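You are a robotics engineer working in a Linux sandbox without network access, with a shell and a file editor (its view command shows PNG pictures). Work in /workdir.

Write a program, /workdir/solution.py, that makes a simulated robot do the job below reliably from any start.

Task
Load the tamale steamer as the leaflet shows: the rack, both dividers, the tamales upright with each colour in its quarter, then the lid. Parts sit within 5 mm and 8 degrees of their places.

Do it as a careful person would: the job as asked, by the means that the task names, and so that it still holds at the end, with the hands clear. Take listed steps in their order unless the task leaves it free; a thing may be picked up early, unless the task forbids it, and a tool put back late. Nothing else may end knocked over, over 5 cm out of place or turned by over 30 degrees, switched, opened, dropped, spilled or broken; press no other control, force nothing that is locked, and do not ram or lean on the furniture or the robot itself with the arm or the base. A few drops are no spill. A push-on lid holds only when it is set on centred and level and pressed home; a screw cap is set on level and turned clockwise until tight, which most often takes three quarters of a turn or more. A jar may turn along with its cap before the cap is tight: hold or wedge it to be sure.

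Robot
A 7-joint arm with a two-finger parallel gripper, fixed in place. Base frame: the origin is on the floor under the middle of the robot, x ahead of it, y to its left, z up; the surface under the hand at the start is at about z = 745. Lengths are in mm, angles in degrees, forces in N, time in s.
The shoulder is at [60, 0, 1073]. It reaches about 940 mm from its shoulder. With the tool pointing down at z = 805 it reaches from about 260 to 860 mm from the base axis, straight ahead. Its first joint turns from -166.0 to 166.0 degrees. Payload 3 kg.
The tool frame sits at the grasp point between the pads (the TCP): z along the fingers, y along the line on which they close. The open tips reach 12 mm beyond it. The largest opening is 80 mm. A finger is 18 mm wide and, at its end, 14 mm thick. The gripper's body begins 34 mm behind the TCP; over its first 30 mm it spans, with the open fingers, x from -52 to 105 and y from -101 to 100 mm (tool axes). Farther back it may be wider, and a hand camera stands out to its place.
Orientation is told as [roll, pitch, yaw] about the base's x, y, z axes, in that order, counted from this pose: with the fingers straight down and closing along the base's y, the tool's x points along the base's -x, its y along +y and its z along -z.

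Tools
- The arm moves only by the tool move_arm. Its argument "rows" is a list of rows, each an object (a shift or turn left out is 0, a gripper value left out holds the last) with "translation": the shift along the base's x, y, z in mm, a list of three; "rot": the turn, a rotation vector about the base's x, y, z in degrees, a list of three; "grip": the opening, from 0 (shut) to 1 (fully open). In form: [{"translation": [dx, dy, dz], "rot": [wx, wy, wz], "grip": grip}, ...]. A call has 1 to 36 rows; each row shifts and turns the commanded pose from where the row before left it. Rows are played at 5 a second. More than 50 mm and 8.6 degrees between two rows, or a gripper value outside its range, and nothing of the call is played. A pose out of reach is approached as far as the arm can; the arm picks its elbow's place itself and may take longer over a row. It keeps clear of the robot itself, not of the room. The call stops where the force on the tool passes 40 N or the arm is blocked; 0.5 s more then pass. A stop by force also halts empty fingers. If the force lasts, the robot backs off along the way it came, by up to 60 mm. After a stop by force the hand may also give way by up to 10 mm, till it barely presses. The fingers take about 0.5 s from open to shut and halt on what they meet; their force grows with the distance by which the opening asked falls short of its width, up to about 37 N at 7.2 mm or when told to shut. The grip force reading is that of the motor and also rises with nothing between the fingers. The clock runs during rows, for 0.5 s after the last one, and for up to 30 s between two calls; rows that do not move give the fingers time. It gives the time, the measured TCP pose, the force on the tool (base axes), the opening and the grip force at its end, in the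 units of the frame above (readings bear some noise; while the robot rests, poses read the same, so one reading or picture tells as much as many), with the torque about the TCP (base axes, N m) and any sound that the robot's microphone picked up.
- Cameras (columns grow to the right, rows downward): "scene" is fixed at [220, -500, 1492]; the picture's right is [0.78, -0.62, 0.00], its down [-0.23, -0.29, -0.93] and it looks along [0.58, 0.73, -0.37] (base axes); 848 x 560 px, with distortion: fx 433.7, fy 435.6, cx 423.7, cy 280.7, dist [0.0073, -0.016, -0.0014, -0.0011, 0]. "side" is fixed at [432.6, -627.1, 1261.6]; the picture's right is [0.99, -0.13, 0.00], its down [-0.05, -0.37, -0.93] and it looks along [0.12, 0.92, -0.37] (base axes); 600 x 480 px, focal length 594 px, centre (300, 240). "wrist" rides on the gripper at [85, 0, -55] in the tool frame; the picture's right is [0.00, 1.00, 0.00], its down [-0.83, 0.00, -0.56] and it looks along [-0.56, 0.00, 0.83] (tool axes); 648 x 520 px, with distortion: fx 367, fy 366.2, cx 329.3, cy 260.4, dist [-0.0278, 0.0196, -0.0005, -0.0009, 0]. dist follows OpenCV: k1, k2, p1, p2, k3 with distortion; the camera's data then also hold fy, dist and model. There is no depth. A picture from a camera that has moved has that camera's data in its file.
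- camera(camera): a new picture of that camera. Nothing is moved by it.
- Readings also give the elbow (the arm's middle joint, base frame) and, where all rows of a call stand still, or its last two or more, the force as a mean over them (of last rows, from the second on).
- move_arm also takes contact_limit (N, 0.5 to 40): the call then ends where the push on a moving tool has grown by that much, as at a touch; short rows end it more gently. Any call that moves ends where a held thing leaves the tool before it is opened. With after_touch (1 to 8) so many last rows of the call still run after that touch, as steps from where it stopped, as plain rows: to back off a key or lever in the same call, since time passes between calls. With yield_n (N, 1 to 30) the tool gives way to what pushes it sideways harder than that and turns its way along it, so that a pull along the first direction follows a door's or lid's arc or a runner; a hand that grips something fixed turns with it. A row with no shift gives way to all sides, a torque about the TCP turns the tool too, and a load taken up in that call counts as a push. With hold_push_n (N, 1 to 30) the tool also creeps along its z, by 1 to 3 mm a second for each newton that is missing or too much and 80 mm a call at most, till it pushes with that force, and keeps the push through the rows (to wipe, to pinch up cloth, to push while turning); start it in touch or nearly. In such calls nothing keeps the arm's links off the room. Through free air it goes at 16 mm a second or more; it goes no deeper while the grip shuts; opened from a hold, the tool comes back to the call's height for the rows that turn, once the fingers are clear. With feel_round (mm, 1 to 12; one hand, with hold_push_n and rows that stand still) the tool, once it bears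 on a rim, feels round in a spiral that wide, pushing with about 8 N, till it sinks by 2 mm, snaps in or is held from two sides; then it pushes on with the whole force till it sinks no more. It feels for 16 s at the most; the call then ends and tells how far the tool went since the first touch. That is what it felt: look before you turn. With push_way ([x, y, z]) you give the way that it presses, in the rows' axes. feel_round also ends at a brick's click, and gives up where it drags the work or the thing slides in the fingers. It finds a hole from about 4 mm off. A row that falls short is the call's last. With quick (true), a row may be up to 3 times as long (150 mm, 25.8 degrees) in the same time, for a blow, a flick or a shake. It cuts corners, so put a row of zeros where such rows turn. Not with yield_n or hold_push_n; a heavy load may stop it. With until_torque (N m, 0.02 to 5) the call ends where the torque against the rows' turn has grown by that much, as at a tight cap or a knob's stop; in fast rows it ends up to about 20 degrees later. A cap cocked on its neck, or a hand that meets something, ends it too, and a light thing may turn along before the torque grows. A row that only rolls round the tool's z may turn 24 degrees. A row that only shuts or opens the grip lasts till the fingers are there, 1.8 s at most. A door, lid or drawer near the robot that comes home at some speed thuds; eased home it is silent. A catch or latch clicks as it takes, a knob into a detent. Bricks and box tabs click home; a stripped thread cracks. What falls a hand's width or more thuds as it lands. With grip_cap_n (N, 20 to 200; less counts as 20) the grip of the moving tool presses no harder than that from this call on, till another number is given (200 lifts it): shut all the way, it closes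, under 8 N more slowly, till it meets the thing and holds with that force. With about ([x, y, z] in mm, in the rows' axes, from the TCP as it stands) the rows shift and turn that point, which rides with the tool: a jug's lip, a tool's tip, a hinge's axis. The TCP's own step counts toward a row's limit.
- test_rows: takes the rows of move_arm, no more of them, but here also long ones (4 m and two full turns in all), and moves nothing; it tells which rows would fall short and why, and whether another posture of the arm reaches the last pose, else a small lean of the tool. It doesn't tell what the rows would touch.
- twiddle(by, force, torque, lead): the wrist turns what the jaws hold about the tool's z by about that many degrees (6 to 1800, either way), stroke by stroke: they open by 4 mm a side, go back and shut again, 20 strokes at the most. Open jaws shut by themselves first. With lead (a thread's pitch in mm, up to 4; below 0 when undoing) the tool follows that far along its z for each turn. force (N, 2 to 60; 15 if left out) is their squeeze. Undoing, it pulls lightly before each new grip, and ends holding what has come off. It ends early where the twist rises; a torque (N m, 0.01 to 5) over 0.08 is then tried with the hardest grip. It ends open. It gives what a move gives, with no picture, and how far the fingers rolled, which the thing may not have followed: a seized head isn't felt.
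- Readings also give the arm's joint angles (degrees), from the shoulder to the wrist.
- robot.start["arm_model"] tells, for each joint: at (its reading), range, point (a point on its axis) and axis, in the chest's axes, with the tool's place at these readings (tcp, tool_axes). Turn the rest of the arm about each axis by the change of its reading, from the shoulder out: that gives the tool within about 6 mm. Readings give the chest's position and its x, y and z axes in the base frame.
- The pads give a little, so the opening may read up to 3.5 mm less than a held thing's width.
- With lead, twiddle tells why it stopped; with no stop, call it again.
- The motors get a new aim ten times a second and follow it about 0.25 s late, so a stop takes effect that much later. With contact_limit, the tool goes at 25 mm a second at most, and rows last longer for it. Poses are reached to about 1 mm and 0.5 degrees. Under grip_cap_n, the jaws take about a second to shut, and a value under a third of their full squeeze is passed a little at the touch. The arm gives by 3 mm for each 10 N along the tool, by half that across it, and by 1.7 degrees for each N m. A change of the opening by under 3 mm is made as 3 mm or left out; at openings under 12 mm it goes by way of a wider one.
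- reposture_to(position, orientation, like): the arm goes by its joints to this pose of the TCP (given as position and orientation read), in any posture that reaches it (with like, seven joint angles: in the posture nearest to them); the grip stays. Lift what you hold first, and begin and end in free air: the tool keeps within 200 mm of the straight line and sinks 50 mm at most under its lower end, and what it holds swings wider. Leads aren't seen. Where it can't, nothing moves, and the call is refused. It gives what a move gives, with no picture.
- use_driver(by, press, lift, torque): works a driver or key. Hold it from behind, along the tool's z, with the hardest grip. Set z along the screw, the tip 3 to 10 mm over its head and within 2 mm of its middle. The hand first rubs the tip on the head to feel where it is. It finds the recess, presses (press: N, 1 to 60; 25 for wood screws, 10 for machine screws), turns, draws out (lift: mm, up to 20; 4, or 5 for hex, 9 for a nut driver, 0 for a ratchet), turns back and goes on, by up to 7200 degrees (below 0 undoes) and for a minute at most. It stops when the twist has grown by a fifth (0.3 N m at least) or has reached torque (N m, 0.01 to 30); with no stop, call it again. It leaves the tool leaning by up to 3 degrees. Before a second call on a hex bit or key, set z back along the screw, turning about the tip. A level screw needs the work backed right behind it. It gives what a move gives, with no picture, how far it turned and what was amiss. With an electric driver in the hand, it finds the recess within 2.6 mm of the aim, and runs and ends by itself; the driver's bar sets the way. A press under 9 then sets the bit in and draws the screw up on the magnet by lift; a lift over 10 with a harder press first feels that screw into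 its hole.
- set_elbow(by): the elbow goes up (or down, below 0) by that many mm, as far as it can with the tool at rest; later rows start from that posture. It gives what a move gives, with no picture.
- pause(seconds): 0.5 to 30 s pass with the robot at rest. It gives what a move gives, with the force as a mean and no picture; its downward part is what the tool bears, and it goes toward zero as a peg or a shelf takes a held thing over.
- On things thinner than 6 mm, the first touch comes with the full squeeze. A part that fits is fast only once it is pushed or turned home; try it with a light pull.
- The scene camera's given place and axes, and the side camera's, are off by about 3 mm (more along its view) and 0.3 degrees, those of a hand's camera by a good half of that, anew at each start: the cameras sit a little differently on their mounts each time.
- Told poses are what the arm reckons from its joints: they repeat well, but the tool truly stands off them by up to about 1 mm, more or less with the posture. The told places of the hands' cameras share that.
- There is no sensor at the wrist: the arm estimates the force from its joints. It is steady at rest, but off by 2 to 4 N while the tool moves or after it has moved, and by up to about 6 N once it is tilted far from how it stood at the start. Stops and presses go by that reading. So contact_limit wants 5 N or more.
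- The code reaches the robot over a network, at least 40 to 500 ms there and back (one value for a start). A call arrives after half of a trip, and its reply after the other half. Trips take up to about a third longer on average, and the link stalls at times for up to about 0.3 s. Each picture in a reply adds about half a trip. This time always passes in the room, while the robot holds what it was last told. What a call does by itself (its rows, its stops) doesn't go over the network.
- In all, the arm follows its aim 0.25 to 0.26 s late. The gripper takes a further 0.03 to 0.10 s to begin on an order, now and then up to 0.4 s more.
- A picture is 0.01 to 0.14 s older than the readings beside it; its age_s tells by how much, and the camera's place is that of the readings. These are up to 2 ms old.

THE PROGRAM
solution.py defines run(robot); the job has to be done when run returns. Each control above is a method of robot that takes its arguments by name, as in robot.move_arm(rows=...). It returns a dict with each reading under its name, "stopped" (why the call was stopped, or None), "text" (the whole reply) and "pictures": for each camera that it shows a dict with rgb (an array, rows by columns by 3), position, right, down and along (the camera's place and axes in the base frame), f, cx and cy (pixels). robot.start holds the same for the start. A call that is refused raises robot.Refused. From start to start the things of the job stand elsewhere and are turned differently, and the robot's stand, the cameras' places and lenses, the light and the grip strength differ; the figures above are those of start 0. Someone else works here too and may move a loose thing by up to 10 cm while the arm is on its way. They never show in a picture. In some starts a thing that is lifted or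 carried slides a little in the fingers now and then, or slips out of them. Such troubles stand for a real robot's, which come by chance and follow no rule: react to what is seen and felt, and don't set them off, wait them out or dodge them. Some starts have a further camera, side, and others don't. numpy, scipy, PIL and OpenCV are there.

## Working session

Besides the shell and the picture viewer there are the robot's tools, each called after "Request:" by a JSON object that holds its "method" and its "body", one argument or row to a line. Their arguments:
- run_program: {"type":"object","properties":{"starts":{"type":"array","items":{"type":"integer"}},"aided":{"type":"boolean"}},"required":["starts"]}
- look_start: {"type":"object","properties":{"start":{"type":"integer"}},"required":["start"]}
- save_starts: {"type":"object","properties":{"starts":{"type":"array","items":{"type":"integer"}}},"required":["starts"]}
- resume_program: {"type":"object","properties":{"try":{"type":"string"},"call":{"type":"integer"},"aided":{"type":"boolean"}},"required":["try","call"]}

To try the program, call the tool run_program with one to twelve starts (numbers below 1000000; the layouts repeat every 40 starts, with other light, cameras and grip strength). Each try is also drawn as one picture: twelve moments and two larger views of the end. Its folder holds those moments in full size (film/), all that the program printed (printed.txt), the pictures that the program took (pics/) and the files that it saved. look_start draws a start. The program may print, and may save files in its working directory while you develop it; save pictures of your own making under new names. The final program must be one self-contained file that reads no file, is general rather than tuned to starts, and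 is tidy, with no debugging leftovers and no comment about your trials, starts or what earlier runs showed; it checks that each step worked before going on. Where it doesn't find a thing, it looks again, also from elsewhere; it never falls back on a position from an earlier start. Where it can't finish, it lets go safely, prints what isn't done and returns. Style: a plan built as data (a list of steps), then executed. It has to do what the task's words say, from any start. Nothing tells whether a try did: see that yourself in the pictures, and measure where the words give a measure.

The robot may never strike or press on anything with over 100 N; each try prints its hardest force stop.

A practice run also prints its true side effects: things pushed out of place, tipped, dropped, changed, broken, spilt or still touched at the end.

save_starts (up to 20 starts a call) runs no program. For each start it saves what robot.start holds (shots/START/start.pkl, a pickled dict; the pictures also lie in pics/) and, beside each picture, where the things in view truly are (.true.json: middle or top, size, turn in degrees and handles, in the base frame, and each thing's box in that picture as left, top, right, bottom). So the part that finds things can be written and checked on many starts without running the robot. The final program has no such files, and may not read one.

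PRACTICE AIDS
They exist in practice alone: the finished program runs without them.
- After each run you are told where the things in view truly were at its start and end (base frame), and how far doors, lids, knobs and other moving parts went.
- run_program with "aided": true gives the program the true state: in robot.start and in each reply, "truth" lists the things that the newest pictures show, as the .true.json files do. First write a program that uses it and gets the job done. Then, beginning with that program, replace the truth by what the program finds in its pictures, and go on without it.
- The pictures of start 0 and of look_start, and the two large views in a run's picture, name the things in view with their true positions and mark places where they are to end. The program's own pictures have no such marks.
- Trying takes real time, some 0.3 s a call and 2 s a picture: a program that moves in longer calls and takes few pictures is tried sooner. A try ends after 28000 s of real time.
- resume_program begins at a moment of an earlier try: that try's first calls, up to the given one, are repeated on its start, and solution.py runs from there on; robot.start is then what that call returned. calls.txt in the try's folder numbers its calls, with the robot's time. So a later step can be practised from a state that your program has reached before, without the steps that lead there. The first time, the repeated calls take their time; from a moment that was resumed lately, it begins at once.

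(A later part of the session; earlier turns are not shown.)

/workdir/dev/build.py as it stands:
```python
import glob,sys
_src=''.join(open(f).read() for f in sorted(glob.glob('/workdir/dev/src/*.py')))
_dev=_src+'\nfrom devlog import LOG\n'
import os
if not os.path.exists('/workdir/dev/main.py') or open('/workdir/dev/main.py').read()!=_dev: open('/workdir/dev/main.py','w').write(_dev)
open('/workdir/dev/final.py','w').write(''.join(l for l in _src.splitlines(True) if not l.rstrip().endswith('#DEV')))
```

```bash
cd /workdir/dev/src && sed -n 1,340p 60_job.py
```

```text
# ---------------------------------------------------------------- the job

HOVER = 75.0  # the last look is taken from this far above a grip
HEADROOM = 22.0  # between the pot's rim and whatever crosses the table
EASY = 20.0  # a grip that costs less needs no better one
TRIES = 6


class Job:
    def __init__(self, robot):
        self.robot, self.arm = robot, Arm(robot)
        self.links = self.arm.links
        self.board = self.pot = self.leaflet = None
        self.rack, self.lid = Rack("rack", Pose(POT_FLOOR * UP)), Lid("lid", Pose((POT_HEIGHT - 7.5) * UP))
        self.dividers = {"lower": Divider("lower divider", (-335, 75, 0), (0, 16, 32)),
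                         "upper": Divider("upper divider", (-335, 125, 0), (20, 32))}
        self.tamales = [Tamale(colour) for colour in COLOURS for _ in range(2)]
        self.parts = [self.rack, *self.dividers.values(), *self.tamales, self.lid]
        self.surveys = 0

    # ------------------------------------------------------------ room to move

    def leaflet_solids(self):
        if not self.leaflet:
            return []
        page = self.leaflet @ Pose(R=swing(UP, unit(np.array([0, LEAFLET_DEPTH, LEAFLET_HEIGHT]))))
        return [Solid(page, (-LEAFLET_HALF, 0, -100), (LEAFLET_HALF, 200, np.hypot(LEAFLET_DEPTH, LEAFLET_HEIGHT)))]

    def standing_solids(self):
        """All that stands on the board and the table: pegs, leaflet, pot and loose parts."""
        solids = self.leaflet_solids() + [Solid(self.board @ divider.holder, (x - 6, -10, 0), (x + 6, 10, 22))
                                          for divider in self.dividers.values() for x in (-52, 52)]
        if self.pot:
            solids += [drum(self.pot, POT_OUTSIDE, POT_HEIGHT + 2), Solid(self.pot, (-34, -126, 0), (34, 126, 117))]
        for part in self.parts:
            if part.pose and part is not self.arm.held and (part is self.lid or not part.loaded):
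                solids += part.solids()
        return solids

    def obstacles(self):
        """All that the hand and its load must keep clear of outside the pot."""
        return self.standing_solids() + [Solid(self.board, (-900, -300, -200), (900, 700, -BOARD_THICK)),
                                         Solid(self.board, (-BOARD_HALF[0], -BOARD_HALF[1], -50), (*BOARD_HALF, 0))]

    def pot_obstacles(self):
        """All that the hand and its load must keep clear of when they work in the pot."""
        solids = self.leaflet_solids() + [drum(self.pot, POT_INSIDE - 1, POT_HEIGHT, hollow=True)]
        return solids + [solid for tamale in self.tamales if tamale.loaded for solid in tamale.solids()]

    def crowding(self, tool, gap, solids, load=np.zeros((0, 3)), least=2.5):
        """A cost that grows as the hand comes near things and is infinite where it would touch them."""
        clear = self.links.clearances(tool, gap, solids, load)
        return np.inf if clear.min() < least else (np.maximum(14 - clear, 0) ** 2).sum() / 15

    def effort(self, tool):
        """The cost of a pose that the tool must also be able to rise from."""
        return (max(self.links.strain(tool), self.links.strain(tool.shifted(30 * UP)))
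                + np.linalg.norm(self.arm.pose.change_to(tool)[3:]) / 200)

    def route(self, goal):
        """Up, across above everything, and down to the goal."""
        start, load, solids = self.arm.pose, self.arm.load, self.obstacles()
        underside = np.r_[PALM, finger_skin(self.arm.gap), load]
        samples = self.links.way(start, goal, 90, 24) + [start]
        height = BOARD_TOP + POT_HEIGHT + HEADROOM + max(-(underside @ pose.R[2]).min() for pose in samples)
        for extra in range(0, 151, 25):
            first, last = (self.links.in_reach(pose.shifted(max(0, height + extra - pose.p[2]) * UP)) for pose in (start, goal))
            if all(self.links.clearances(pose, self.arm.gap, solids, load).min() > 12 for pose in self.links.way(first, last, 45, 16)):
                break
        stride = 32 if self.arm.held else 45
        return self.links.way(start, first, 24) + self.links.way(first, last, stride) + self.links.way(last, goal, 18)

    def travel(self, goal):
        self.arm.follow(self.route(goal))

    def best(self, options):
        """The cheapest (cost, tool pose, ...) option that the robot says it can reach, or None."""
        for option in sorted((o for o in options if np.isfinite(o[0])), key=lambda o: o[0])[:6]:
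            if self.arm.reaches(self.route(option[1])):
                return option
        return None

    # ------------------------------------------------------------ looking

    def look(self):
        """A picture by the hand camera, with empty fingers opened out of the way."""
        if not self.arm.held and self.arm.gap < FULL_OPENING - 5:
            self.arm.grip(FULL_OPENING)
        return self.arm.view()

    def look_at(self, target, distance, pitch=87.0, yaw=None, choice=(0, 180, 45, -45, 135, 90, -90)):
        """A picture of a place, from the nearest viewpoint that is free and in reach."""
        yaw = heading(target - self.links.shoulder) if yaw is None else yaw
        solids, options = self.obstacles(), []
        for (rank, extra), flatter, farther in itertools.product(enumerate(choice), (0, 12, 24, 36), (0, 50)):
            tool = self.arm.viewpoint(target, yaw + extra, pitch - flatter, distance + farther)
            cost = self.links.strain(tool) + rank + flatter / 2 + farther / 5
            options.append((cost + self.crowding(tool, FULL_OPENING, solids, self.arm.load, 15), tool))
        option = self.best(options)
        if not option:
            raise Setback("there is no free viewpoint")
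        self.travel(option[1])
        return self.look()

    def in_pot(self, pose):
        return bool(apart(pose.p, self.pot.p) < POT_INSIDE)

    def note_tamales(self, view, inside=False):
        """Updates the places of the tamales that a picture shows, outside the pot or inside it."""
        for colour in COLOURS:
            tamales = [t for t in self.tamales if t.colour == colour and t is not self.arm.held
                       and (not t.pose or t.loaded == inside)]
            if not tamales:
                continue
            seen = find_caps(view, colour, self.pot) if inside else find_tamales(view, colour, self.board, self.pot)
            while tamales and seen:
                distance, tamale, pose = min(((apart(middle_of(t.pose), middle_of(p)) if t.pose else 25, t, p)
                                              for t in tamales for p in seen), key=lambda pair: pair[0])
                if distance > 140:
                    break
                tamale.pose, tamale.loaded = pose, inside
                tamales.remove(tamale)
                seen.remove(pose)

    def note_all(self, views):
        """Looks in the pictures for all that is not yet known."""
        self.pot = self.pot or find_pot(views, self.board, (380, 190))
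        self.leaflet = self.leaflet or find_leaflet(views, self.board)
        for part in (self.rack, self.lid):
            part.pose = part.pose or part.find(views, self.board, (520, 240))
        for divider in self.dividers.values():
            divider.pose = divider.pose or find_divider(views, self.board @ divider.holder, (18, 18))
        for view in views if self.pot else []:
            self.note_tamales(view)

    def locate_board(self):
        """Finds the board in the first pictures, or else in pictures from above, and takes its colour."""
        pictures = self.robot.start["pictures"]
        views = [View(pictures["scene"]), View(pictures["wrist"], [self.arm.pose(c) for c in finger_outlines(self.arm.gap)])]
        self.board = find_board(views)
        for azimuth in (0, 45, -45):
            if not self.board:
                self.arm.move(self.arm.viewpoint(550 * direction(azimuth) + TABLE_TOP * UP, azimuth, 75, 470))
                views.append(self.look())
                self.board = find_board(views)
        if not self.board:
            raise Setback("the board is not in sight")
        for part in self.parts:
            part.board = self.board
        self.arm.cast = colour_cast(self.look_at(self.board.p, 460, yaw=self.board.yaw + 90))
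        LOG.say("cast", 100 * np.array(self.arm.cast))  #DEV

    def survey(self, wanted=None):
        """Looks over the table, from more places as long as the pot or a wanted part is missing."""
        rounds = [[(-280, 10), (0, 10), (280, 10)], [(150, 130), (-150, 130), (-150, -130), (150, -130)],
                  [(420, -100), (420, 150), (0, 220), (-420, 150), (-420, -100)]]
        if self.board.inverse(self.arm.pose.p)[0] > 0:
            rounds[0].reverse()
        distance, yaw = ((460, 90), (400, 115), (430, 65))[self.surveys % 3]
        self.surveys += 1
        for places in rounds:
            self.note_all([self.look_at(self.board((u, v, 0)), distance, yaw=self.board.yaw + yaw) for u, v in places])
            LOG.world(self)  #DEV
            if self.pot and all(part.pose for part in wanted or self.parts):
                return
        if not self.pot:
            raise Setback("the pot is not in sight")

    def relocate(self, part):
        """Finds a part again that is not where it was: near that place, in the pot, or anywhere."""
        places = [part.pose] if part.pose else []
        places += [self.pot @ part.seat] if part.seat and part.insertions else []
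        part.pose, part.loaded = None, False
        for near in places:
            view = self.look_at(near.p, 370)
            if isinstance(part, Tamale):
                self.note_tamales(view, self.in_pot(near))
            else:
                part.pose = part.refit(view, near) or part.find([view], near, (130, 130))
            if part.pose:
                break
        else:
            self.survey([part])
        LOG.say("relocated", part.name, LOG.cmp(part.name, part.pose))  #DEV
        if not part.pose:
            raise Setback(f"the {part.name} is not in sight")
        part.loaded = self.in_pot(part.pose)

    def calibrate(self):
        """Measures how the hand camera sits, from three sides of the rack."""
        if not self.rack.pose:
            self.relocate(self.rack)
        views, racks = [], []
        for distance, pitch, extra in ((330, 87, 0), (250, 56, -50), (250, 56, 130)):
            deck = self.rack.pose(RACK_DECK * UP)
            view = self.look_at(deck, distance, pitch, heading(deck - self.links.shoulder) + extra, (0, 25, -25, 50))
            pose = self.rack.refit(view, self.rack.pose)
            if not pose:
                self.relocate(self.rack)
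                raise Setback("the rack was not where it had been")
            self.rack.pose = pose
            views.append(view)
            racks.append(pose)
        mount, misfit = calibrate(views, racks)
        LOG.say("mount", mount.p, turn_of(mount.R), misfit)  #DEV
        if misfit > 1.5:
            raise Setback("the views of the rack disagree")
        self.arm.mount = mount

    def shift_pot(self, pose):
        """Takes a new pose for the pot, and for all that is in it."""
        for part in self.parts:
            if part.loaded:
                part.pose = pose @ self.pot.inverse @ part.pose
        self.pot = pose

    def measure_pot(self):
        """Takes the pot's place and turn from straight above, unless the lid hides it; returns the picture."""
        if self.lid.loaded:
            return self.look_at(self.pot(POT_HEIGHT * UP), 260)
        for distance, reach in ((240, 12), (240, 120), (330, 200), (240, 12)):
            view = self.look_at(self.pot(POT_HEIGHT * UP), distance)
            pose = find_pot([view], self.pot, (reach, reach))
            if pose:
                moved = apart(pose.p, self.pot.p)
                pose = squared_up(view, centred_on_rim(view, pose))
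                LOG.pot(self, view, pose)  #DEV
                self.shift_pot(pose)
                if moved < 20:
                    return view
        raise Setback("the pot is not in sight")

    def check_pot(self, view):
        """Checks the pot's place by what shows of its rim beside the held part, or of its load through the lid."""
        if self.arm.held is self.lid:
            if np.mean([agreement(cap_shape(t.colour), [view], t.pose, t.colour) for t in self.tamales]) > 0.2:
                return
        pose = fit(rim_shape, [view], self.pot, (2, 2, 0, 0, 0, 0), (2, 0.7))
        LOG.pot(self, view, pose)  #DEV
        if agreement(rim_shape, [view], pose, share=0.05) < 0.3 or apart(pose.p, self.pot.p) > 4.5:
            raise Setback("the pot is not where it was")

    def inspect(self, part):
        """Looks whether a part that is in the pot sits in its place."""
        view = self.measure_pot()
        self.note_tamales(view, inside=True)
        pose = part.refit(view, part.pose)
        LOG.part("check", part, view, pose)  #DEV
        if not pose:
            raise Setback(f"the {part.name} was not in its place")
        part.pose, sits = pose, part.sits(self.pot.inverse @ pose)
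        part.misses += not sits
        return sits

    # ------------------------------------------------------------ taking and setting down

    def grip_options(self, part, grips):
        solids, least = (self.pot_obstacles(), -1) if part.loaded else (self.obstacles(), 2.5)
        options = []
        for grip in grips:
            tool = grip.on(part.pose)
            cost = grip.cost + self.effort(tool)
            if np.isfinite(cost):
                cost += self.crowding(tool, grip.opening(part), solids, least=least)
            if np.isfinite(cost):
                hover = self.backed_off(part.outlook(tool))
                cost += (self.links.strain(hover) + self.crowding(hover, FULL_OPENING, solids)) / 4
            options.append((cost, tool, grip))
        return options

    def choose_grip(self, part, blind):
        """The best grip, shunning the tool poses from which the part did not show.

        The less usual grips are weighed only if none of the usual ones is easy."""
        options = []
        for grips in part.grips():
            options += [(cost + 5 * sum(tool.resembles(other, 250, 50) for other in blind), tool, grip)
                        for cost, tool, grip in self.grip_options(part, grips)]
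            option = self.best(options)
            if option and option[0] < EASY:
                break
        if not option:
            raise Setback(f"the {part.name} cannot be reached")
        LOG.say("grip", part.name, option[2].use, turn_of(option[2].give.R), option[0], option[2].tool.p, LOG.post(self.links.posture(option[1])))  #DEV
        return option[2]

    def backed_off(self, tool):
        """The pose drawn back along the fingers, till the hand is higher than any loose part."""
        lowest = tool(np.r_[PALM, finger_skin(FULL_OPENING)])[:, 2].min()
        rise = max(HOVER, BOARD_TOP + TAMALE_HEIGHT + 10 - lowest)
        return self.links.in_reach(tool.shifted(rise * tool.axis / tool.axis[2]))

    def approach(self, part):
        """Hovers over a part till it is seen where it is expected; returns the grip to take."""
        blind = []
        for _ in range(4):
            if not part.pose:
                self.relocate(part)
            grip, expected = self.choose_grip(part, blind), part.pose
            self.travel(self.backed_off(part.outlook(grip.on(expected))))
            view = self.look()
            pose = part.refit(view, expected)
            LOG.part("hover", part, view, pose)  #DEV
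            if not pose:
                blind.append(self.arm.pose)
                self.relocate(part)
                continue
            self.note_tamales(view)
            part.pose = pose
            if apart(pose.p, expected.p) < 15 and np.isfinite(self.grip_options(part, [grip])[0][0]):
                return grip
        raise Setback(f"the {part.name} was not found in its place")

    def take(self, part):
        """Picks a part up; returns what the grip is good for."""
        arm, grip = self.arm, self.approach(part)
        tool = grip.on(part.pose)
        outward = unit(UP - tool.R[2, 1] * tool.R[:, 1])
        arm.grip(grip.opening(part))
        self.line_up(tool.shifted(35 * outward))
        arm.move(tool.shifted(35 * outward), 20)
        arm.lower(tool)
        arm.grip(0)
        if not part.widths[0] < arm.gap < part.widths[1]:
            arm.grip(grip.opening(part))
            raise Setback(f"the fingers missed the {part.name}")
        arm.held, arm.held_gap, arm.in_hand = part, arm.gap, grip.tool.inverse
        part.pose, part.loaded = tool @ arm.in_hand, False
        arm.move(arm.pose.shifted(30 * outward), 8)
        return grip.use

    def check_hold(self, view):
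        """Measures how the held part sits in the fingers."""
        arm = self.arm
        pose = arm.held.refit_held(view, arm.pose @ arm.in_hand, arm.pose, arm.narrowing)
        LOG.part("held", arm.held, view, pose, arm)  #DEV
        if not pose:
            raise Setback(f"the {arm.held.name} is not seen in the fingers")
        arm.in_hand, arm.held_gap = arm.pose.inverse @ pose, arm.gap
```

```bash
cd /workdir/dev/src && sed -n 340,650p 60_job.py
```

```text
    def let_go(self, pose):
        """Leaves the held part at a pose and lifts the hand off it."""
        arm, part = self.arm, self.arm.held
        part.pose, part.loaded, arm.held = pose, self.in_pot(pose), None
        arm.grip(max(part.opening, arm.gap + 4))
        arm.move(self.links.in_reach(arm.pose.shifted(45 * UP)), 8)

    def put_back(self):
        """Returns the held part to where it was taken from, feeling sideways for the gap if that is a holder."""
        arm, pose = self.arm, self.arm.held.pose
        goal = pose @ arm.in_hand.inverse
        self.travel(self.links.in_reach(goal.shifted(45 * UP)))
        for aside in (0, 1.5, -1.5, 3, -3, 0):
            tool = goal @ Pose((0, aside, 0))
            arm.move(self.links.in_reach(tool.shifted(45 * UP)), 10)
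            arm.creep(tool.shifted(-4 * UP))
            if arm.pose.p[2] < goal.p[2] + 12:
                break
        self.let_go(pose)

    def free_spots(self):
        """Places on the board with the most room round them."""
        spots = self.board(lattice(range(-375, 376, 25), range(-100, 101, 25), [0]))
        room = np.min([solid.distance(spots + 15 * UP) for solid in self.standing_solids()], axis=0)
        cost = -np.minimum(room, 110) + 0.15 * abs(apart(spots, self.links.shoulder) - 570) + 0.03 * apart(spots, self.arm.pose.p)
        chosen = []
        for index in np.argsort(cost):
            if room[index] > 35 and len(chosen) < 8 and all(apart(spots[index], other) > 60 for other in chosen):
                chosen.append(spots[index])
        return chosen

    def set_aside(self, tamale, use):
        """Stands the held tamale on a free spot, or lays it there so that it can be stood up next."""
        arm, solids, options = self.arm, self.obstacles(), []
        now = arm.pose @ arm.in_hand
        for (rank, spot), yaw in itertools.product(enumerate(self.free_spots()), range(0, 360, 20)):
            if use == "lay":
                pose, cost = lying(spot + TAMALE_RADIUS * UP, yaw), rank / 2
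                cost += min(self.effort(pose @ g.tool) + self.crowding(pose @ g.tool, tamale.opening, solids)
                            for g in next(tamale.grips(pose)))
                pose.R = about_z(yaw - heading(now.axis)) @ swing(now.axis, unit(now.axis * (1, 1, 0))) @ now.R
            else:
                pose, cost = Pose(spot, about_z(yaw)), rank / 2
            tool = pose @ arm.in_hand.inverse
            cost += self.effort(tool)
            if np.isfinite(cost):
                cost += self.crowding(tool.shifted(4 * UP), tamale.opening, solids, arm.load)
            options.append((cost, tool, pose))
        option = self.best(options)
        if not option:
            raise Setback("there is no free spot to set the tamale on")
        _, tool, pose = option
        self.travel(tool.shifted(60 * UP))
        with contextlib.suppress(Setback):  # from its foot, a tamale shows too little to be measured
            self.check_hold(arm.view())
        tool = pose @ arm.in_hand.inverse
        arm.move(tool.shifted(20 * UP), 10)
        arm.lower(tool, beyond=8, slack=8)
        self.let_go(Pose(pose.p, swing(UP, pose.axis)))

    def fetch(self, part):
        """Gets a part into the hand in a grip that can load it."""
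        for _ in range(4):
            use = "load" if self.arm.held is part else self.take(part)
            if use == "load":
                return
            self.set_aside(part, use)
        raise Setback(f"the {part.name} could not be taken upright")

    # ------------------------------------------------------------ loading

    def choose_turn(self, seat, turns):
        """The held part's seat, given the one of these turns that suits the arm best."""
        solids, options = self.pot_obstacles(), []
        for turned in (seat @ Pose(R=about_z(angle)) for angle in turns):
            tool = self.pot @ turned @ self.arm.in_hand.inverse
            cost = self.effort(tool)
            if np.isfinite(cost):
                cost += self.crowding(tool, self.arm.held.opening, solids, least=-3)
            options.append((cost, tool, turned))
        option = self.best(options)
        if not option:
            raise Setback(f"the {self.arm.held.name} cannot be brought to its place")
        return option[2]

    def hover_over(self, seat):
        """Carries the held part to just above the rim, checks it and the pot, and returns the picture."""
        arm = self.arm
        tool = self.pot @ seat @ arm.in_hand.inverse
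        self.travel(tool.shifted((self.pot.p[2] + POT_HEIGHT + HEADROOM - tool(arm.load)[:, 2].min()) * UP))
        view = arm.view()
        self.check_hold(view)
        self.check_pot(arm.view(hide_load=True) if arm.held is self.rack else view)
        arm.held.insertions += 1
        return view

    def line_up(self, tool):
        """Moves level to straight above a tool pose."""
        self.arm.move(Pose(np.r_[tool.p[:2], self.arm.pose.p[2]], tool.R), 10)

    def insert_rack(self, rack):
        """The hand is wider than the pot, so it lets the rack down as far as it can without touching the rim."""
        seat = self.choose_turn(rack.seat.shifted(24 * UP), range(0, 360, 90))
        self.hover_over(seat)
        tool = self.pot @ seat @ self.arm.in_hand.inverse
        tool.p[2] += self.pot.p[2] + POT_HEIGHT + 2.5 - tool(PALM)[:, 2].min()
        self.line_up(tool)
        self.arm.lower(tool, slack=4)
        self.let_go(self.pot @ Pose(rack.seat.p, seat.R))

    def insert_divider(self, divider):
        """Enters the pot in its middle and the slot where the rack stands, then centres and turns the rack.

        The end far from the grip gets more room, as a touch on the rim there would swivel the divider
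        unfelt. Further tries feel for the slot a little to either side."""
        arm, seat = self.arm, self.choose_turn(divider.seat, (0, 180))
        self.rack.pose = self.rack.refit(self.hover_over(seat), self.rack.pose) or self.rack.pose
        ideal = self.pot @ seat
        askew = wrap(self.rack.pose.yaw - ideal.yaw, 90)
        slot = Pose(np.r_[self.rack.pose.p[:2], ideal.p[2]], about_z(askew - np.clip(askew, -1.5, 1.5)) @ ideal.R)
        slot = slot @ Pose((0, (-1.5, 0, 1.5)[divider.insertions % 3], 0))
        lengthwise = ideal.inverse(slot.p)[0]
        entry = slot @ Pose((0.06 * arm.in_hand.inverse.p[0] - lengthwise, 0, 0))
        crossing = any(other.loaded for other in self.dividers.values())
        centred = ideal if crossing else ideal @ Pose((lengthwise, 0, 0))
        self.line_up(entry @ arm.in_hand.inverse)
        for pose, height in ((entry, POT_HEIGHT - DECK - 5), (slot, DIVIDER_HEIGHT - 3), (slot, 30)):
            arm.lower(pose.shifted(height * UP) @ arm.in_hand.inverse)
        arm.lower(centred @ arm.in_hand.inverse, beyond=7, slack=18)
        self.let_go(centred)

    def tamale_seat(self, tamale, spins):
        """The turn and the slight lean that give the fingers most room, and the tool's pose for it.

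        The finger tips stay above the dividers, so the tamale slides down the last few mm."""
        arm, solids, options = self.arm, self.pot_obstacles(), []
        leans = [np.zeros(3)] + [size * direction(way) for size in (1.3, 2.6) for way in range(0, 360, 45)]
        walls = [solid for divider in self.dividers.values() for solid in divider.solids()]
        fingers = finger_skin(tamale.tight_opening)
        for spin, lean in itertools.product(spins, leans):
            seat = Pose(tamale.seat.p, turn(lean) @ about_z(spin))
            tool = self.pot @ seat @ arm.in_hand.inverse
            tool.p[2] += max(-2, self.pot.p[2] + DECK + DIVIDER_HEIGHT + 1.7 - tool(fingers)[:, 2].min())
            hand, load = tool(fingers), tool(arm.load)
            room = min([s.distance(hand).min() for s in solids] + [s.distance(load).min() + 1 for s in solids + walls])
            options.append((3 * (0.6 * np.linalg.norm(lean) - min(room, 4.0)), tool, seat, room))
        options.sort(key=lambda option: option[0])
        option = self.best([(cost + self.effort(tool), tool, seat, room) for cost, tool, seat, room in options[:300]])
        if not option:
            raise Setback("the tamale cannot be brought to its place")
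        LOG.say("seat", option[2].yaw, option[2].tilt, "room", option[3], LOG.post(self.links.posture(option[1])))  #DEV
        return option[2], option[1]

    def insert_tamale(self, tamale):
        seat, _ = self.tamale_seat(tamale, range(0, 360, 6))
        self.hover_over(seat)
        for _ in range(3):
            seat, tool = self.tamale_seat(tamale, seat.yaw + np.arange(-9, 10, 3))
            self.line_up(tool)
            if not self.arm.narrowing:
                break
            self.check_hold(self.arm.view())
        self.arm.lower(tool, slack=9)
        self.let_go(self.pot @ tamale.seat)

    def insert_lid(self, lid):
        seat = self.choose_turn(lid.seat, range(0, 360, 30))
        self.hover_over(seat)
        tool = self.pot @ seat @ self.arm.in_hand.inverse
        self.line_up(tool)
        self.arm.lower(tool, beyond=7, slack=12)
        self.let_go(self.pot @ seat)

    def load(self, part, insert):
        """Brings a part to its seat unless it is there already, and checks that it sits.

        After a try that was broken off, both the part and the pot are looked for afresh."""
        if part.underway:
            if part is not self.arm.held:
                self.relocate(part)
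            self.measure_pot()
        part.underway = True
        if not (part.loaded and self.inspect(part)):
            self.fetch(part)
            insert(part)
            if not self.inspect(part):
                raise Setback(f"the {part.name} does not sit in its place")
        part.underway = False

    def load_rack(self):
        self.load(self.rack, self.insert_rack)

    def load_divider(self, which, yaw):
        self.dividers[which].seat = Pose(DECK * UP, about_z(yaw))
        self.load(self.dividers[which], self.insert_divider)

    def centre_rack(self):
        """Checks that the rack stands in the pot's middle; if not, drags it there by the upper divider."""
        arm, divider = self.arm, self.dividers["upper"]
        for margin in (2.2, 2.8, 3.4, 4.5):
            view = self.measure_pot()
            rack = self.rack.refit(view, self.rack.pose)
            LOG.part("check", self.rack, view, rack)  #DEV
            if not rack:
                raise Setback("the rack is not seen under the dividers")
            self.rack.pose, divider.pose = rack, divider.refit(view, divider.pose) or divider.pose
            shift = (self.pot.p - rack(RACK_DECK * UP)) * (1, 1, 0)
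            if np.linalg.norm(shift) < margin:
                return
            tool = divider.pose @ arm.in_hand.inverse
            arm.grip(divider.opening)
            self.travel(tool.shifted(45 * UP))
            arm.lower(tool)
            arm.grip(0)
            arm.creep(arm.pose.shifted(shift + unit(shift)))
            arm.grip(divider.opening)
            arm.move(self.links.in_reach(arm.pose.shifted(45 * UP)), 8)
            divider.pose = divider.pose.shifted(shift)
        raise Setback("the rack does not stand in the pot's middle")

    def load_tamale(self, colour, place):
        kind = [tamale for tamale in self.tamales if tamale.colour == colour]
        chosen = [tamale for tamale in kind if tamale.seat and apart(tamale.seat.p, (*place, 0)) < 1]
        tamale = min(chosen or [tamale for tamale in kind if not tamale.seat],
                     key=lambda t: t.pose.tilt + apart(t.pose.p, self.links.shoulder) / 100 if t.pose else np.inf)
        tamale.seat = Pose((*place, DECK))
        self.load(tamale, self.insert_tamale)

    def check_tamales(self):
        """Checks each tamale once more, and loads any that had to wait for room to be taken."""
        for tamale in self.tamales:
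            self.load(tamale, self.insert_tamale)

    def load_lid(self):
        self.load(self.lid, self.insert_lid)

    # ------------------------------------------------------------ setbacks

    def note_fall(self, part, pose):
        """Expects a part that has left the fingers straight under where it was."""
        part.loaded = self.in_pot(pose) and bool(part.seat)
        height = self.pot.p[2] + part.seat.p[2] if part.loaded else ground(self.board, pose.p)
        part.pose = Pose(np.r_[pose.p[:2], height], about_z(pose.yaw) if pose.tilt < 45 else pose.R)
        if pose.tilt >= 45:
            part.pose = lying(np.r_[middle_of(pose)[:2], height + TAMALE_RADIUS], heading(pose.axis))

    def regain(self, trouble, tries_left):
        """Lifts the hand clear and empties it. A divider is kept for a second try, as its holder is narrow."""
        for _ in range(3):
            if isinstance(trouble, Lost):
                self.note_fall(trouble.part, trouble.pose)
            try:
                self.arm.move(self.links.in_reach(self.arm.pose.shifted(40 * UP)), 10)
                if self.arm.held and not (isinstance(self.arm.held, Divider) and tries_left % 2):
                    self.put_back()
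                return
            except Setback as further:
                LOG.say("FURTHER", further)  #DEV
                trouble = further

    def attempt(self, title, action, *arguments):
        """Does a step of the plan, trying again after setbacks; tells whether it got done."""
        LOG.say("==", title)  #DEV
        for left in reversed(range(TRIES)):
            try:
                action(self, *arguments)
                return True
            except Setback as trouble:
                print(f"{title}: {trouble}")
                LOG.say("SETBACK", trouble)  #DEV
                self.regain(trouble, left)
        return False


# ---------------------------------------------------------------- the plan
# The leaflet's steps. Places and turns are in the pot's frame: y runs to the far handle, x to the right.

PLAN = [
    ("find the board", Job.locate_board),
    ("find the parts", Job.survey),
    ("measure the hand camera", Job.calibrate),
    ("measure the pot", Job.measure_pot),
    ("put the rack in", Job.load_rack),
    ("put the lower divider in", Job.load_divider, "lower", 0),
    ("put the upper divider in", Job.load_divider, "upper", 90),
    ("centre the rack and the dividers", Job.centre_rack),
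    ("stand the first green tamale in", Job.load_tamale, "green", (55, 24)),
    ("stand the second green tamale in", Job.load_tamale, "green", (24, 55)),
    ("stand the first red tamale in", Job.load_tamale, "red", (-24, 55)),
    ("stand the second red tamale in", Job.load_tamale, "red", (-55, 24)),
    ("stand the first pink tamale in", Job.load_tamale, "pink", (-55, -24)),
    ("stand the second pink tamale in", Job.load_tamale, "pink", (-24, -55)),
    ("stand the first yellow tamale in", Job.load_tamale, "yellow", (24, -55)),
    ("stand the second yellow tamale in", Job.load_tamale, "yellow", (55, -24)),
    ("check all the tamales", Job.check_tamales),
    ("put the lid on", Job.load_lid),
]


def run(robot):
    job = Job(robot)
    LOG.job = job  #DEV
    for index, step in enumerate(PLAN):
        if not job.attempt(*step) and step[1] is not Job.load_tamale:
            print("Not done: " + "; ".join(title for title, *_ in PLAN[index:]))
            return
    print("The steamer is loaded.")
```

```bash
cd /workdir && cp dev/src_ctx7/*.py /tmp/ 2>/dev/null; for s in 74 70 9 27; do echo "== $s"; grep -v -e '^ *mv' -e world runs/028_start$s/printed.txt | sed -n '/upper divider in/,$p' | cut -c1-220; done; cat dev/dbg.py | head -80
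```

```text
== 74
put the upper divider in: something is in the way, 12 mm above the goal
put the upper divider in: something is in the way, 23 mm above the goal
The steamer is loaded.
== 70
put the upper divider in: something is in the way, 4 mm above the goal
put the upper divider in: something is in the way, 5 mm above the goal
The steamer is loaded.
== 9
== 27
import sys,json,glob,pickle,numpy as np,cv2
sys.path.insert(0,'/workdir/dev')
exec(open('/workdir/dev/build.py').read())
from main import *
from cam import stack,grid
def pic(f):
    f=f.replace('.png','').replace('.json','')
    d=json.load(open(f+'.json')); d['rgb']=cv2.imread(f+'.png')[:,:,::-1].copy(); return d
def save(f,rgb): cv2.imwrite(f,np.ascontiguousarray(np.clip(rgb,0,255).astype(np.uint8)[:,:,::-1]))
def warp(v,o,ex,ey,xr,yr,res):
    X,Y=np.meshgrid(np.arange(*xr,res),np.arange(*yr,res))
    uv=v.project(np.array(o)+X[...,None]*np.array(ex)+Y[...,None]*np.array(ey)).astype(np.float32)
    return cv2.remap(v.rgb,uv[...,0],uv[...,1],cv2.INTER_CUBIC)
def draw(v,items,sc=2,crop=False,gain=1.0):
    im=cv2.resize(np.clip(v.rgb*gain,0,255).astype(np.uint8),None,fx=sc,fy=sc,interpolation=cv2.INTER_CUBIC); U=[]
    for shape,pose in items:
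        for f in shape(pose.inverse(v.camera.p)):
            uv=(v.project(pose(f.points))+.5)*sc-.5; U.append(uv)
            c=(0,255,0) if isinstance(f,Lines) else (255,0,255) if f.weight>0 else (0,255,255)
            for u in uv: cv2.circle(im,(int(round(u[0]*8)),int(round(u[1]*8))),8,c,-1,cv2.LINE_AA,3)
    if crop and U:
        U=np.concatenate(U); a=np.maximum(U.min(0)-25,0).astype(int); b=(U.max(0)+25).astype(int); im=im[a[1]:b[1],a[0]:b[0]]
    return im
def mosaic(ims,n): return stack([stack(ims[i:i+n]) for i in range(0,len(ims),n)],0)
def dataset(run):
    L=json.load(open(run+'/log.json')); F=[f for f in sorted(glob.glob(run+'/pics/*.png')) if '/000_' not in f]
    assert len(L)==len(F),(len(L),len(F))
    for l,f in zip(L,F): l['file']=f
    return L
_cz=np.array([-0.563,0,0.8264]); CAMT=Pose([85,0,-55],np.c_[[0,1,0],np.cross(_cz,[0,1,0]),_cz])
def wview(f,gap=80,mount=Pose()):
    p=pic(f)
    if 'wrist' not in f: return View(p)
    v=View(p); tool=v.told@CAMT.inverse
    v=View(p,[tool(b) for b in finger_outlines(gap)],mount); v.tool=tool; return v
def tpose(t):
    return Pose(np.array(t['centre'])-UP*t['size'][2]/2,about_z(t['yaw']))
def tget(L,n):
    return [t for t in L if n in t['name']]
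np.set_printoptions(precision=2,suppress=True,linewidth=200)
def mount(s):
    M=pickle.load(open('/workdir/dev/mounts.pkl','rb')); return Pose(*M[s])
def rpics(run):
    run=run if run.startswith('/') else '/workdir/runs/'+run
    P=pickle.load(open(run+'/pics.pkl','rb')); F=[f for f in sorted(glob.glob(run+'/pics/*.png')) if '/000_' not in f]
    for p,f in zip(P,F): p['file']=f
    return {p['n']:p for p in P[:len(F)]}
def rview(p):
    v=wview(p['file'],p['gap'],Pose(*p['mount'])); v.cast=p.get('cast',(0,0)); return v
def shape_of(name):
    w=name.split()
    return {'rack':rack_shape,'pot':pot_shape,'lid':lid_shape,'divider':divider_shape}.get(w[-1]) or tamale_shape(w[0])
def show(items,out='/workdir/dev/m1.png',n=2,sc=1.2,marks=True):
    ims=[]
    for run,k in items:
        p=rpics(run)[k]; v=rview(p)
        it=[(shape_of(f['name']),Pose(*(f['pose'] or f['guess']))) for f in p.get('fits',[]) if (f['pose'] or f['guess'])] if marks else []
        im=draw(v,it,sc); cv2.putText(im,f'{run} {k}',(5,18),0,0.55,(255,255,0),2); ims.append(im)
    while len(ims)%n: ims.append(ims[0]*0)
    save(out,mosaic(ims,n))
```

```bash
cd /workdir/dev && python3 tip.py 21 7 3 0.7 v
```

```text
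023_start37 81 tip 1.7 y 1.3 score 0.13/0.09 net 0.3 e -0.3 dz -0.3 tilt 0
023_start42 103 tip 2.3 y -2.7 score 0.09/0.05 net 5.3 e 5.8 dz -3.7 tilt 4
023_start42 127 tip 10.3 y -0.3 score 0.18/0.08 net 9.2 e 9.9 dz -8.6 tilt 9
023_start42 139 tip 11.7 y -0.3 score 0.23/0.09 net 10.5 e 10.6 dz -10.3 tilt 11
023_start42 151 tip 13.7 y -0.3 score 0.15/0.13 net 12.0 e 12.2 dz -10.8 tilt 12
024_start61 105 tip 12.7 y 0.0 score 0.03/0.03 net -17.6 e -14.4 dz 16.3 tilt 32
024_start61 117 tip 8.0 y -2.3 score 0.07/0.03 net -17.2 e -14.5 dz 16.0 tilt 32
024_start61 129 tip 8.3 y 2.7 score 0.07/0.02 net -17.5 e -15.2 dz 16.3 tilt 32
024_start61 141 tip 8.7 y -2.7 score 0.05/0.03 net -17.6 e -15.3 dz 16.0 tilt 32
024_start61 153 tip 8.3 y -2.7 score 0.07/0.03 net -16.1 e -15.0 dz 16.4 tilt 33
024_start90 92 tip 4.0 y 0.7 score 0.20/0.04 net 2.8 e 2.3 dz -3.6 tilt 3
025_start42 133 tip 10.7 y -2.7 score 0.15/0.14 net 33.5 e 34.7 dz -3.6 tilt 36
025_start65 145 tip 5.3 y -2.7 score 0.01/0.00 net -20.8 e -21.5 dz 16.4 tilt 32
025_start66 130 tip 11.7 y -0.3 score 0.04/0.02 net -23.5 e -22.6 dz 16.0 tilt 33
025_start66 173 tip 13.3 y 2.0 score 0.03/0.01 net -27.9 e -27.1 dz 0.7 tilt 1
025_start66 187 tip 13.3 y -0.3 score 0.05/0.04 net -37.9 e -36.9 dz 31.1 tilt 32
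025_start66 220 tip 13.7 y -1.3 score 0.03/0.02 net -49.6 e -48.9 dz 0.7 tilt 0
025_start66 234 tip 13.3 y -1.0 score 0.05/0.05 net -56.6 e -56.1 dz 42.9 tilt 32
025_start67 143 tip 10.0 y -0.7 score 0.05/0.04 net 9.7 e 9.3 dz 0.1 tilt 1
028_start10 111 tip -8.3 y 0.7 score 0.02/0.01 net 30.8 e 30.8 dz -1.6 tilt 37
028_start73 102 tip 8.3 y -2.3 score 0.14/0.05 net 6.6 e 7.3 dz -0.5 tilt 1
028_start74 95 tip 7.3 y 1.3 score 0.04/0.02 net -21.6 e -20.3 dz 19.0 tilt 32
82 tip-net -0.49078170802788385 0.79788374912265 tip-e -1.049027289912369 1.3517766503678754 net 3.404636389375178 outliers 3 weakest [0.05 0.06 0.08 0.09 0.09 0.1 ]
```

```bash
cd /workdir && ls runs/028_start74 && cat dev/devlog.py && for s in 74 70 9 27; do echo "== $s"; grep -v -e ' mv' -e world runs/028_start$s/log.txt | sed -n '/upper divider in/,$p' | cut -c1-200; done
```

```text
calls.txt
film
film.png
log.txt
pics
pics.pkl
printed.txt
solution.py
import numpy as np, pickle, json, time
np.set_printoptions(precision=1,suppress=True,linewidth=200)
class Log:
    def __init__(s): s.f=None; s.n=0; s.truth=None; s.pics=[]; s.job=None; s.t0=time.time(); s.seen={}
    def say(s,*a):
        if s.f is None: s.f=open('log.txt','a')
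        s.f.write(f'[{s.n}] '+' '.join(f'{x:.2f}' if isinstance(x,(float,np.floating)) else str(x) for x in a)+'\n'); s.f.flush()
    def move(s,arm,r,goal,opt):
        import main as M
        R=M.Rotation.from_euler('xyz',r['orientation'],degrees=True).as_matrix()@M.DOWN
        s.say('  mv',np.array(r['position']),'err',np.array(r['position'])-goal.p,float(np.linalg.norm(M.turn_of(R@goal.R.T))),'F',np.array(r['force']),'gap',r['finger_gap'],'q',np.round(r['joint angles']).astype(int),s.post(arm.links.posture(M.Pose(r['position'],R))),opt or '',('STOP '+r['stopped'][:110]) if r['stopped'] else '', ('SOUND '+str(r.get('sound')) if 'sound' in r else ''), *[k for k in r if k not in KNOWN])
    def post(s,a): return f'D{a.stretch:.0f} bend{a.bend:.0f} roll{a.roll:.0f} tw{a.twist:.0f}'
    def true(s,name,p):
        c=[t for t in (s.truth or []) if all(w in t['name'] for w in name.split())]
        return min(c,key=lambda t:np.linalg.norm(np.array(t['centre'])-p)) if c else None
    def cmp(s,name,pose):
        if pose is None: return 'NONE'
        h={'rack':36,'divider':45,'tamale':50,'lid':23.5,'pot':67.5}[name.split()[-1]]; c=pose((0,0,h)); t=s.true(name,c)
        out=f'{c} yaw {pose.yaw:.1f} tilt {pose.tilt:.1f}'
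        if t: out+=f" | true {c-t['centre']} dyaw {(pose.yaw-t['yaw']+45)%90-45:.1f} tilt {t['tilt']}"
        return out
    def keep(s,**k):
        if s.pics: s.pics[-1].setdefault('fits',[]).append(k); pickle.dump(s.pics,open('pics.pkl','wb'))
    def part(s,tag,part,view,pose,arm=None):
        import main as M
        x=''
        if pose is not None:
            if arm is not None:
                a=arm.pose.inverse@pose; x=f'slid {a((0,0,50))-arm.in_hand((0,0,50))} {M.turn_of(a.R@arm.in_hand.R.T)}'
            elif tag in('check','slot'): r=s.job.pot.inverse@pose; x=f'inpot {r.p} {M.wrap(r.yaw,90):.1f}'
            elif part.pose: x=f'moved {pose.p-part.pose.p}'
        s.say(tag,part.name,s.cmp(part.name,pose),x)
        g=(arm.pose@arm.in_hand) if arm else part.pose
        s.keep(tag=tag,name=part.name,pose=None if pose is None else (pose.p,pose.R),guess=None if g is None else (g.p,g.R))
    def pot(s,job,view,pose):
        import main as M
        s.say('pot',s.cmp('pot',pose),'' if pose is None else f'moved {pose.p-job.pot.p} q {M.agreement(M.pot_shape,[view],pose):.2f}')
        s.keep(tag='pot',name='pot',pose=None if pose is None else (pose.p,pose.R),guess=(job.pot.p,job.pot.R))
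    def world(s,job):
        s.truth=[t for L in s.seen.values() for t in L]
        s.say('world pot',s.cmp('pot',job.pot),'leaflet',job.leaflet and job.board.inverse(job.leaflet.p))
        for p in job.parts:
            if not p.loaded: s.say('world',p.name,s.cmp(p.name,p.pose))
KNOWN={"joints allow a turn about the tool's z of",'mean force','stopped','text','time_s','position','orientation','force','torque','finger_gap','gripper_force','joint angles','elbow','chest position','chest axes','pictures','truth'}
LOG=Log()
class Rec:
    def __init__(s,robot): s.r=robot; s.start=robot.start; s.Refused=robot.Refused
    def __getattr__(s,k):
        f=getattr(s.r,k)
        def g(**kw):
            r=f(**kw); LOG.n+=1
            if k=='camera':
                LOG.truth=r.get('truth'); LOG.seen[LOG.n]=LOG.truth or []; a=LOG.job.arm
                LOG.pics.append(dict(n=LOG.n,cam=kw['camera'],truth=LOG.truth,gap=a.gap,tool=(a.pose.p,a.pose.R),mount=(a.mount.p,a.mount.R),cast=a.cast,held=a.held and a.held.name,in_hand=a.held and (a.in_hand.p,a.in_hand.R)))
            if k=='test_rows' and 'fall short' in r['text']: LOG.say('  test',r['text'][:200])
            return r
        return g
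== 74
[69] == put the upper divider in
[70] grip upper divider load [0. 0. 0.] 7.25 [20.  0. 81.] D693 bend61 roll0 tw74
[72] hover upper divider [423.2 695.1 799. ] yaw -45.1 tilt 0.0 | true [ 2.2 -1.9  0. ] dyaw -0.1 tilt 0 moved [-1.  -1.3  0. ]
[78] FORCED 3.50
[81] held upper divider [570.3 370.9 956.5] yaw -134.7 tilt 0.2 | true [-4.7 -5.1 -0.5] dyaw 0.3 tilt 0 slid [ 0.  0. -0.] [ 0. -0. -0.]
[81] pot [570.7 371.2 821.5] yaw -45.2 tilt 0.0 | true [1.7 0.2 0.5] dyaw -0.2 tilt 0 moved [0.1 0.1 0. ] q 0.66
[88] SETBACK something is in the way, 12 mm above the goal
[92] pot [582.8 382.8 821.5] yaw -45.4 tilt 0.0 | true [ 1.8 -0.2  0.5] dyaw -0.4 tilt 0 moved [12.2 11.7  0. ] q 0.59
[95] held upper divider [582.7 382.5 956. ] yaw -135.0 tilt 0.2 | true [-14.3 -14.5 -19. ] dyaw 0.0 tilt 32 slid [0. 0. 0.] [ 0.  0. -0.]
[95] pot [583.  382.9 821.5] yaw -45.4 tilt 0.0 | true [ 2.  -0.1  0.5] dyaw -0.4 tilt 0 moved [0.1 0.1 0. ] q 0.77
[102] SETBACK something is in the way, 23 mm above the goal
[122] relocated upper divider [428.2 702.7 799. ] yaw -44.9 tilt 0.0 | true [ 27.2 -18.3   0. ] dyaw 0.1 tilt 6
[125] pot [585.6 384.1 821.5] yaw -44.9 tilt 0.0 | true [1.6 0.1 0.5] dyaw 0.1 tilt 0 moved [2.8 1.3 0. ] q 0.59
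[126] grip upper divider load [0. 0. 0.] 9.27 [20.  0. 81.] D700 bend63 roll0 tw74
[128] hover upper divider NONE 
[131] relocated upper divider [409.5 716.3 800.5] yaw -45.1 tilt 4.8 | true [ 8.5 -4.7  1.5] dyaw -0.1 tilt 6
[133] grip upper divider load [0. 0. 0.] 21.19 [20.   0.  86.3] D705 bend65 roll7 tw-95
[136] hover upper divider [403.5 720.8 800.4] yaw -45.0 tilt 5.8 | true [ 2.5 -0.2  1.4] dyaw -0.0 tilt 6 moved [-6.6  3.9  0. ]
[142] FORCED 3.50
[145] held upper divider [586.5 384.6 956.1] yaw 44.9 tilt 0.1 | true [3.5 3.6 1.1] dyaw -0.1 tilt 0 slid [-0. -0. -0.] [-0. -0.  0.]
[145] pot [585.8 384.5 821.5] yaw -44.9 tilt 0.0 | true [1.8 0.5 0.5] dyaw 0.1 tilt 0 moved [0.2 0.4 0. ] q 0.66
[157] pot [585.8 384.2 821.5] yaw -44.9 tilt 0.0 | true [1.8 0.2 0.5] dyaw 0.1 tilt 0 moved [0.2 0.1 0. ] q 0.59
[157] check upper divider [586.5 382.9 827.5] yaw 45.0 tilt 0.0 | true [4.5 1.9 0.5] dyaw -0.0 tilt 0 inpot [ 1.4 -0.3 28.5] -0.1
[157] == centre the rack and the dividers
[160] pot [585.7 383.9 821.5] yaw -44.9 tilt 0.0 | true [ 1.7 -0.1  0.5] dyaw 0.1 tilt 0 moved [-0.1 -0.3  0. ] q 0.57
[160] check rack [584.6 380.5 793.9] yaw -44.8 tilt 0.5 | true [ 1.6 -0.5 -0.1] dyaw 0.2 tilt 0 inpot [ 1.6 -2.8  3.9] 0.1
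[173] pot [585.7 383.9 821.5] yaw -45.0 tilt 0.0 | true [ 1.7 -0.1  0.5] dyaw 0.0 tilt 0 moved [-0.  0.  0.] q 0.60
[173] check rack [585.2 380.8 794.1] yaw -45.1 tilt 0.7 | true [ 1.2 -0.2  0.1] dyaw -0.1 tilt 0 inpot [ 1.8 -2.1  4.1] -0.2
[186] pot [585.8 383.8 821.5] yaw -44.9 tilt 0.0 | true [ 1.8 -0.2  0.5] dyaw 0.1 tilt 0 moved [ 0.1 -0.1  0. ] q 0.59
[186] check rack [586.3 382.5 794.1] yaw -45.1 tilt 0.7 | true [ 1.3 -0.5  0.1] dyaw -0.1 tilt 0 inpot [ 1.3 -0.2  4.1] -0.1
[186] end real 746.84 cpu 34.03
== 70
[69] == put the upper divider in
[70] grip upper divider load [0. 0. 0.] 4.26 [20.  0. 81.] D565 bend41 roll0 tw74
[72] hover upper divider [691.1 193.8 799. ] yaw -89.8 tilt 0.0 | true [ 1.1 -1.2  0. ] dyaw 0.2 tilt 0 moved [ 2.8 -0.8  0. ]
[78] FORCED 3.50
[81] held upper divider [ 570.6 -109.2  956.1] yaw 179.3 tilt 0.2 | true [-4.4 -0.2  0.1] dyaw 0.3 tilt 0 slid [ 0. -0.  0.] [ 0.  0. -0.]
[81] pot [ 570.6 -108.4  821.5] yaw -90.7 tilt 0.0 | true [ 1.6 -0.4  0.5] dyaw -0.7 tilt 0 moved [-0.2  0.   0. ] q 0.88
[86] SETBACK something is in the way, 4 mm above the goal
[90] pot [ 570.4 -108.5  821.5] yaw -89.9 tilt 0.0 | true [ 1.4 -0.5  0.5] dyaw 0.1 tilt 0 moved [-0.3 -0.1  0. ] q 0.62
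[93] held upper divider [ 570.5 -107.6  955.7] yaw -179.8 tilt 0.3 | true [-5.5  0.4 -0.3] dyaw 0.2 tilt 0 slid [ 0. -0.  0.] [ 0. -0.  0.]
[93] pot [ 570.8 -108.5  821.5] yaw -89.9 tilt 0.0 | true [ 1.8 -0.5  0.5] dyaw 0.1 tilt 0 moved [0.4 0.  0. ] q 0.82
[98] SETBACK something is in the way, 5 mm above the goal
[110] relocated upper divider [688.5 193.8 799. ] yaw -89.5 tilt 0.0 | true [-0.5 -4.2  0. ] dyaw 0.5 tilt 1
[114] pot [ 570.5 -108.4  821.5] yaw -90.7 tilt 0.0 | true [ 1.5 -0.4  0.5] dyaw -0.7 tilt 0 moved [0.1 0.1 0. ] q 0.69
[115] grip upper divider load [0. 0. 0.] 4.26 [20.  0. 81.] D565 bend41 roll0 tw75
[117] hover upper divider [688.9 196.  799. ] yaw -89.7 tilt 0.0 | true [-0.1 -2.   0. ] dyaw 0.3 tilt 1 moved [0.4 2.2 0. ]
[123] FORCED -3.50
[126] held upper divider [ 570.7 -108.3  956.6] yaw 179.6 tilt 0.1 | true [ 1.7 -0.3  0.6] dyaw -0.4 tilt 0 slid [ 0. -0. -0.] [0. 0. 0.]
[126] pot [ 570.7 -108.2  821.5] yaw -90.7 tilt 0.0 | true [ 1.7 -0.2  0.5] dyaw -0.7 tilt 0 moved [0.2 0.2 0. ] q 0.78
[137] pot [ 570.4 -108.6  821.5] yaw -90.6 tilt 0.0 | true [ 1.4 -0.6  0.5] dyaw -0.6 tilt 0 moved [-0.1 -0.2  0. ] q 0.67
[137] check upper divider [ 571.5 -108.1  827.5] yaw 179.6 tilt 0.0 | true [ 2.5 -0.1  0.5] dyaw 0.6 tilt 0 inpot [-0.5  1.1 28.5] 0.2
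[137] == centre the rack and the dividers
[140] pot [ 570.6 -108.5  821.5] yaw -90.6 tilt 0.0 | true [ 1.6 -0.5  0.5] dyaw -0.6 tilt 0 moved [0.2 0.  0. ] q 0.68
[140] check rack [ 571.1 -108.7  794. ] yaw -90.7 tilt 0.0 | true [ 1.1 -0.7  0. ] dyaw 0.3 tilt 0 inpot [0.2 0.5 4. ] -0.1
[140] end real 516.07 cpu 27.57
== 9
[70] == put the upper divider in
[71] grip upper divider load [0. 0. 0.] 4.08 [20.  0. 81.] D623 bend48 roll0 tw79
[73] hover upper divider [ 658.3 -385.   799. ] yaw -135.3 tilt 0.0 | true [-2.7  0.   0. ] dyaw -0.3 tilt 0 moved [-3.4  0.6  0. ]
[79] FORCED -3.50
[82] held upper divider [ 339.8 -567.5  955.7] yaw 136.3 tilt 0.1 | true [ 0.8 -1.5  0.7] dyaw 0.3 tilt 0 slid [ 0. -0.  0.] [ 0. -0. -0.]
[82] pot [ 340.9 -567.5  821.5] yaw -133.4 tilt 0.0 | true [-1.1  0.5  0.5] dyaw -0.4 tilt 0 moved [ 0.5 -0.   0. ] q 0.54
[95] pot [ 340.4 -567.2  821.5] yaw -133.4 tilt 0.0 | true [-1.6  0.8  0.5] dyaw -0.4 tilt 0 moved [0.1 0.2 0. ] q 0.57
[95] check upper divider [ 339.9 -566.5  827.5] yaw 136.5 tilt 0.0 | true [-0.1 -0.5  0.5] dyaw -0.5 tilt 0 inpot [-0.1 -0.9 28.5] -0.1
[95] == centre the rack and the dividers
[98] pot [ 340.5 -567.2  821.5] yaw -133.4 tilt 0.0 | true [-1.5  0.8  0.5] dyaw -0.4 tilt 0 moved [0. 0. 0.] q 0.57
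[98] check rack [ 338.2 -565.8  793.4] yaw -133.4 tilt 0.0 | true [-1.8  1.2 -0.6] dyaw -0.4 tilt 0 inpot [ 0.6 -2.5  3.4] 0.0
[109] pot [ 340.7 -567.2  821.5] yaw -133.4 tilt 0.0 | true [-1.3  0.8  0.5] dyaw -0.4 tilt 0 moved [ 0.3 -0.   0. ] q 0.57
[109] check rack [ 339.5 -566.4  793.4] yaw -133.4 tilt 0.2 | true [-1.5  0.6 -0.6] dyaw -0.4 tilt 0 inpot [ 0.3 -1.6  3.4] 0.0
[109] end real 415.13 cpu 25.80
== 27
[82] == put the upper divider in
[83] grip upper divider load [0. 0. 0.] 10.83 [20.  0. 81.] D707 bend66 roll0 tw70
[85] hover upper divider [385.  729.5 799. ] yaw -44.9 tilt 0.0 | true [-1.  -2.5  0. ] dyaw 0.1 tilt 0 moved [-1.1 -2.6  0. ]
[91] FORCED 3.50
[94] held upper divider [532.7 405.4 955.6] yaw -134.6 tilt 0.3 | true [-3.3 -3.6  0.6] dyaw 0.4 tilt 0 slid [ 0. -0.  0.] [ 0. -0. -0.]
[94] pot [533.1 405.5 821.5] yaw -45.0 tilt 0.0 | true [-0.9 -0.5  0.5] dyaw 0.0 tilt 0 moved [0.2 0.3 0. ] q 0.87
[105] pot [532.8 405.5 821.5] yaw -45.0 tilt 0.0 | true [-1.2 -0.5  0.5] dyaw 0.0 tilt 0 moved [-0.   0.3  0. ] q 0.76
[105] check upper divider [534.  406.2 827.5] yaw -134.7 tilt 0.0 | true [-2.  -1.8  0.5] dyaw 0.3 tilt 0 inpot [ 0.3  1.3 28.5] 0.3
[105] == centre the rack and the dividers
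[108] pot [532.9 405.4 821.5] yaw -45.0 tilt 0.0 | true [-1.1 -0.6  0.5] dyaw 0.0 tilt 0 moved [ 0.1 -0.1  0. ] q 0.71
[108] check rack [534.3 406.8 793.5] yaw -45.0 tilt 0.3 | true [-0.7 -1.2 -0.5] dyaw 0.0 tilt 0 inpot [0.1 1.9 3.5] -0.0
[108] end real 400.35 cpu 32.64
```

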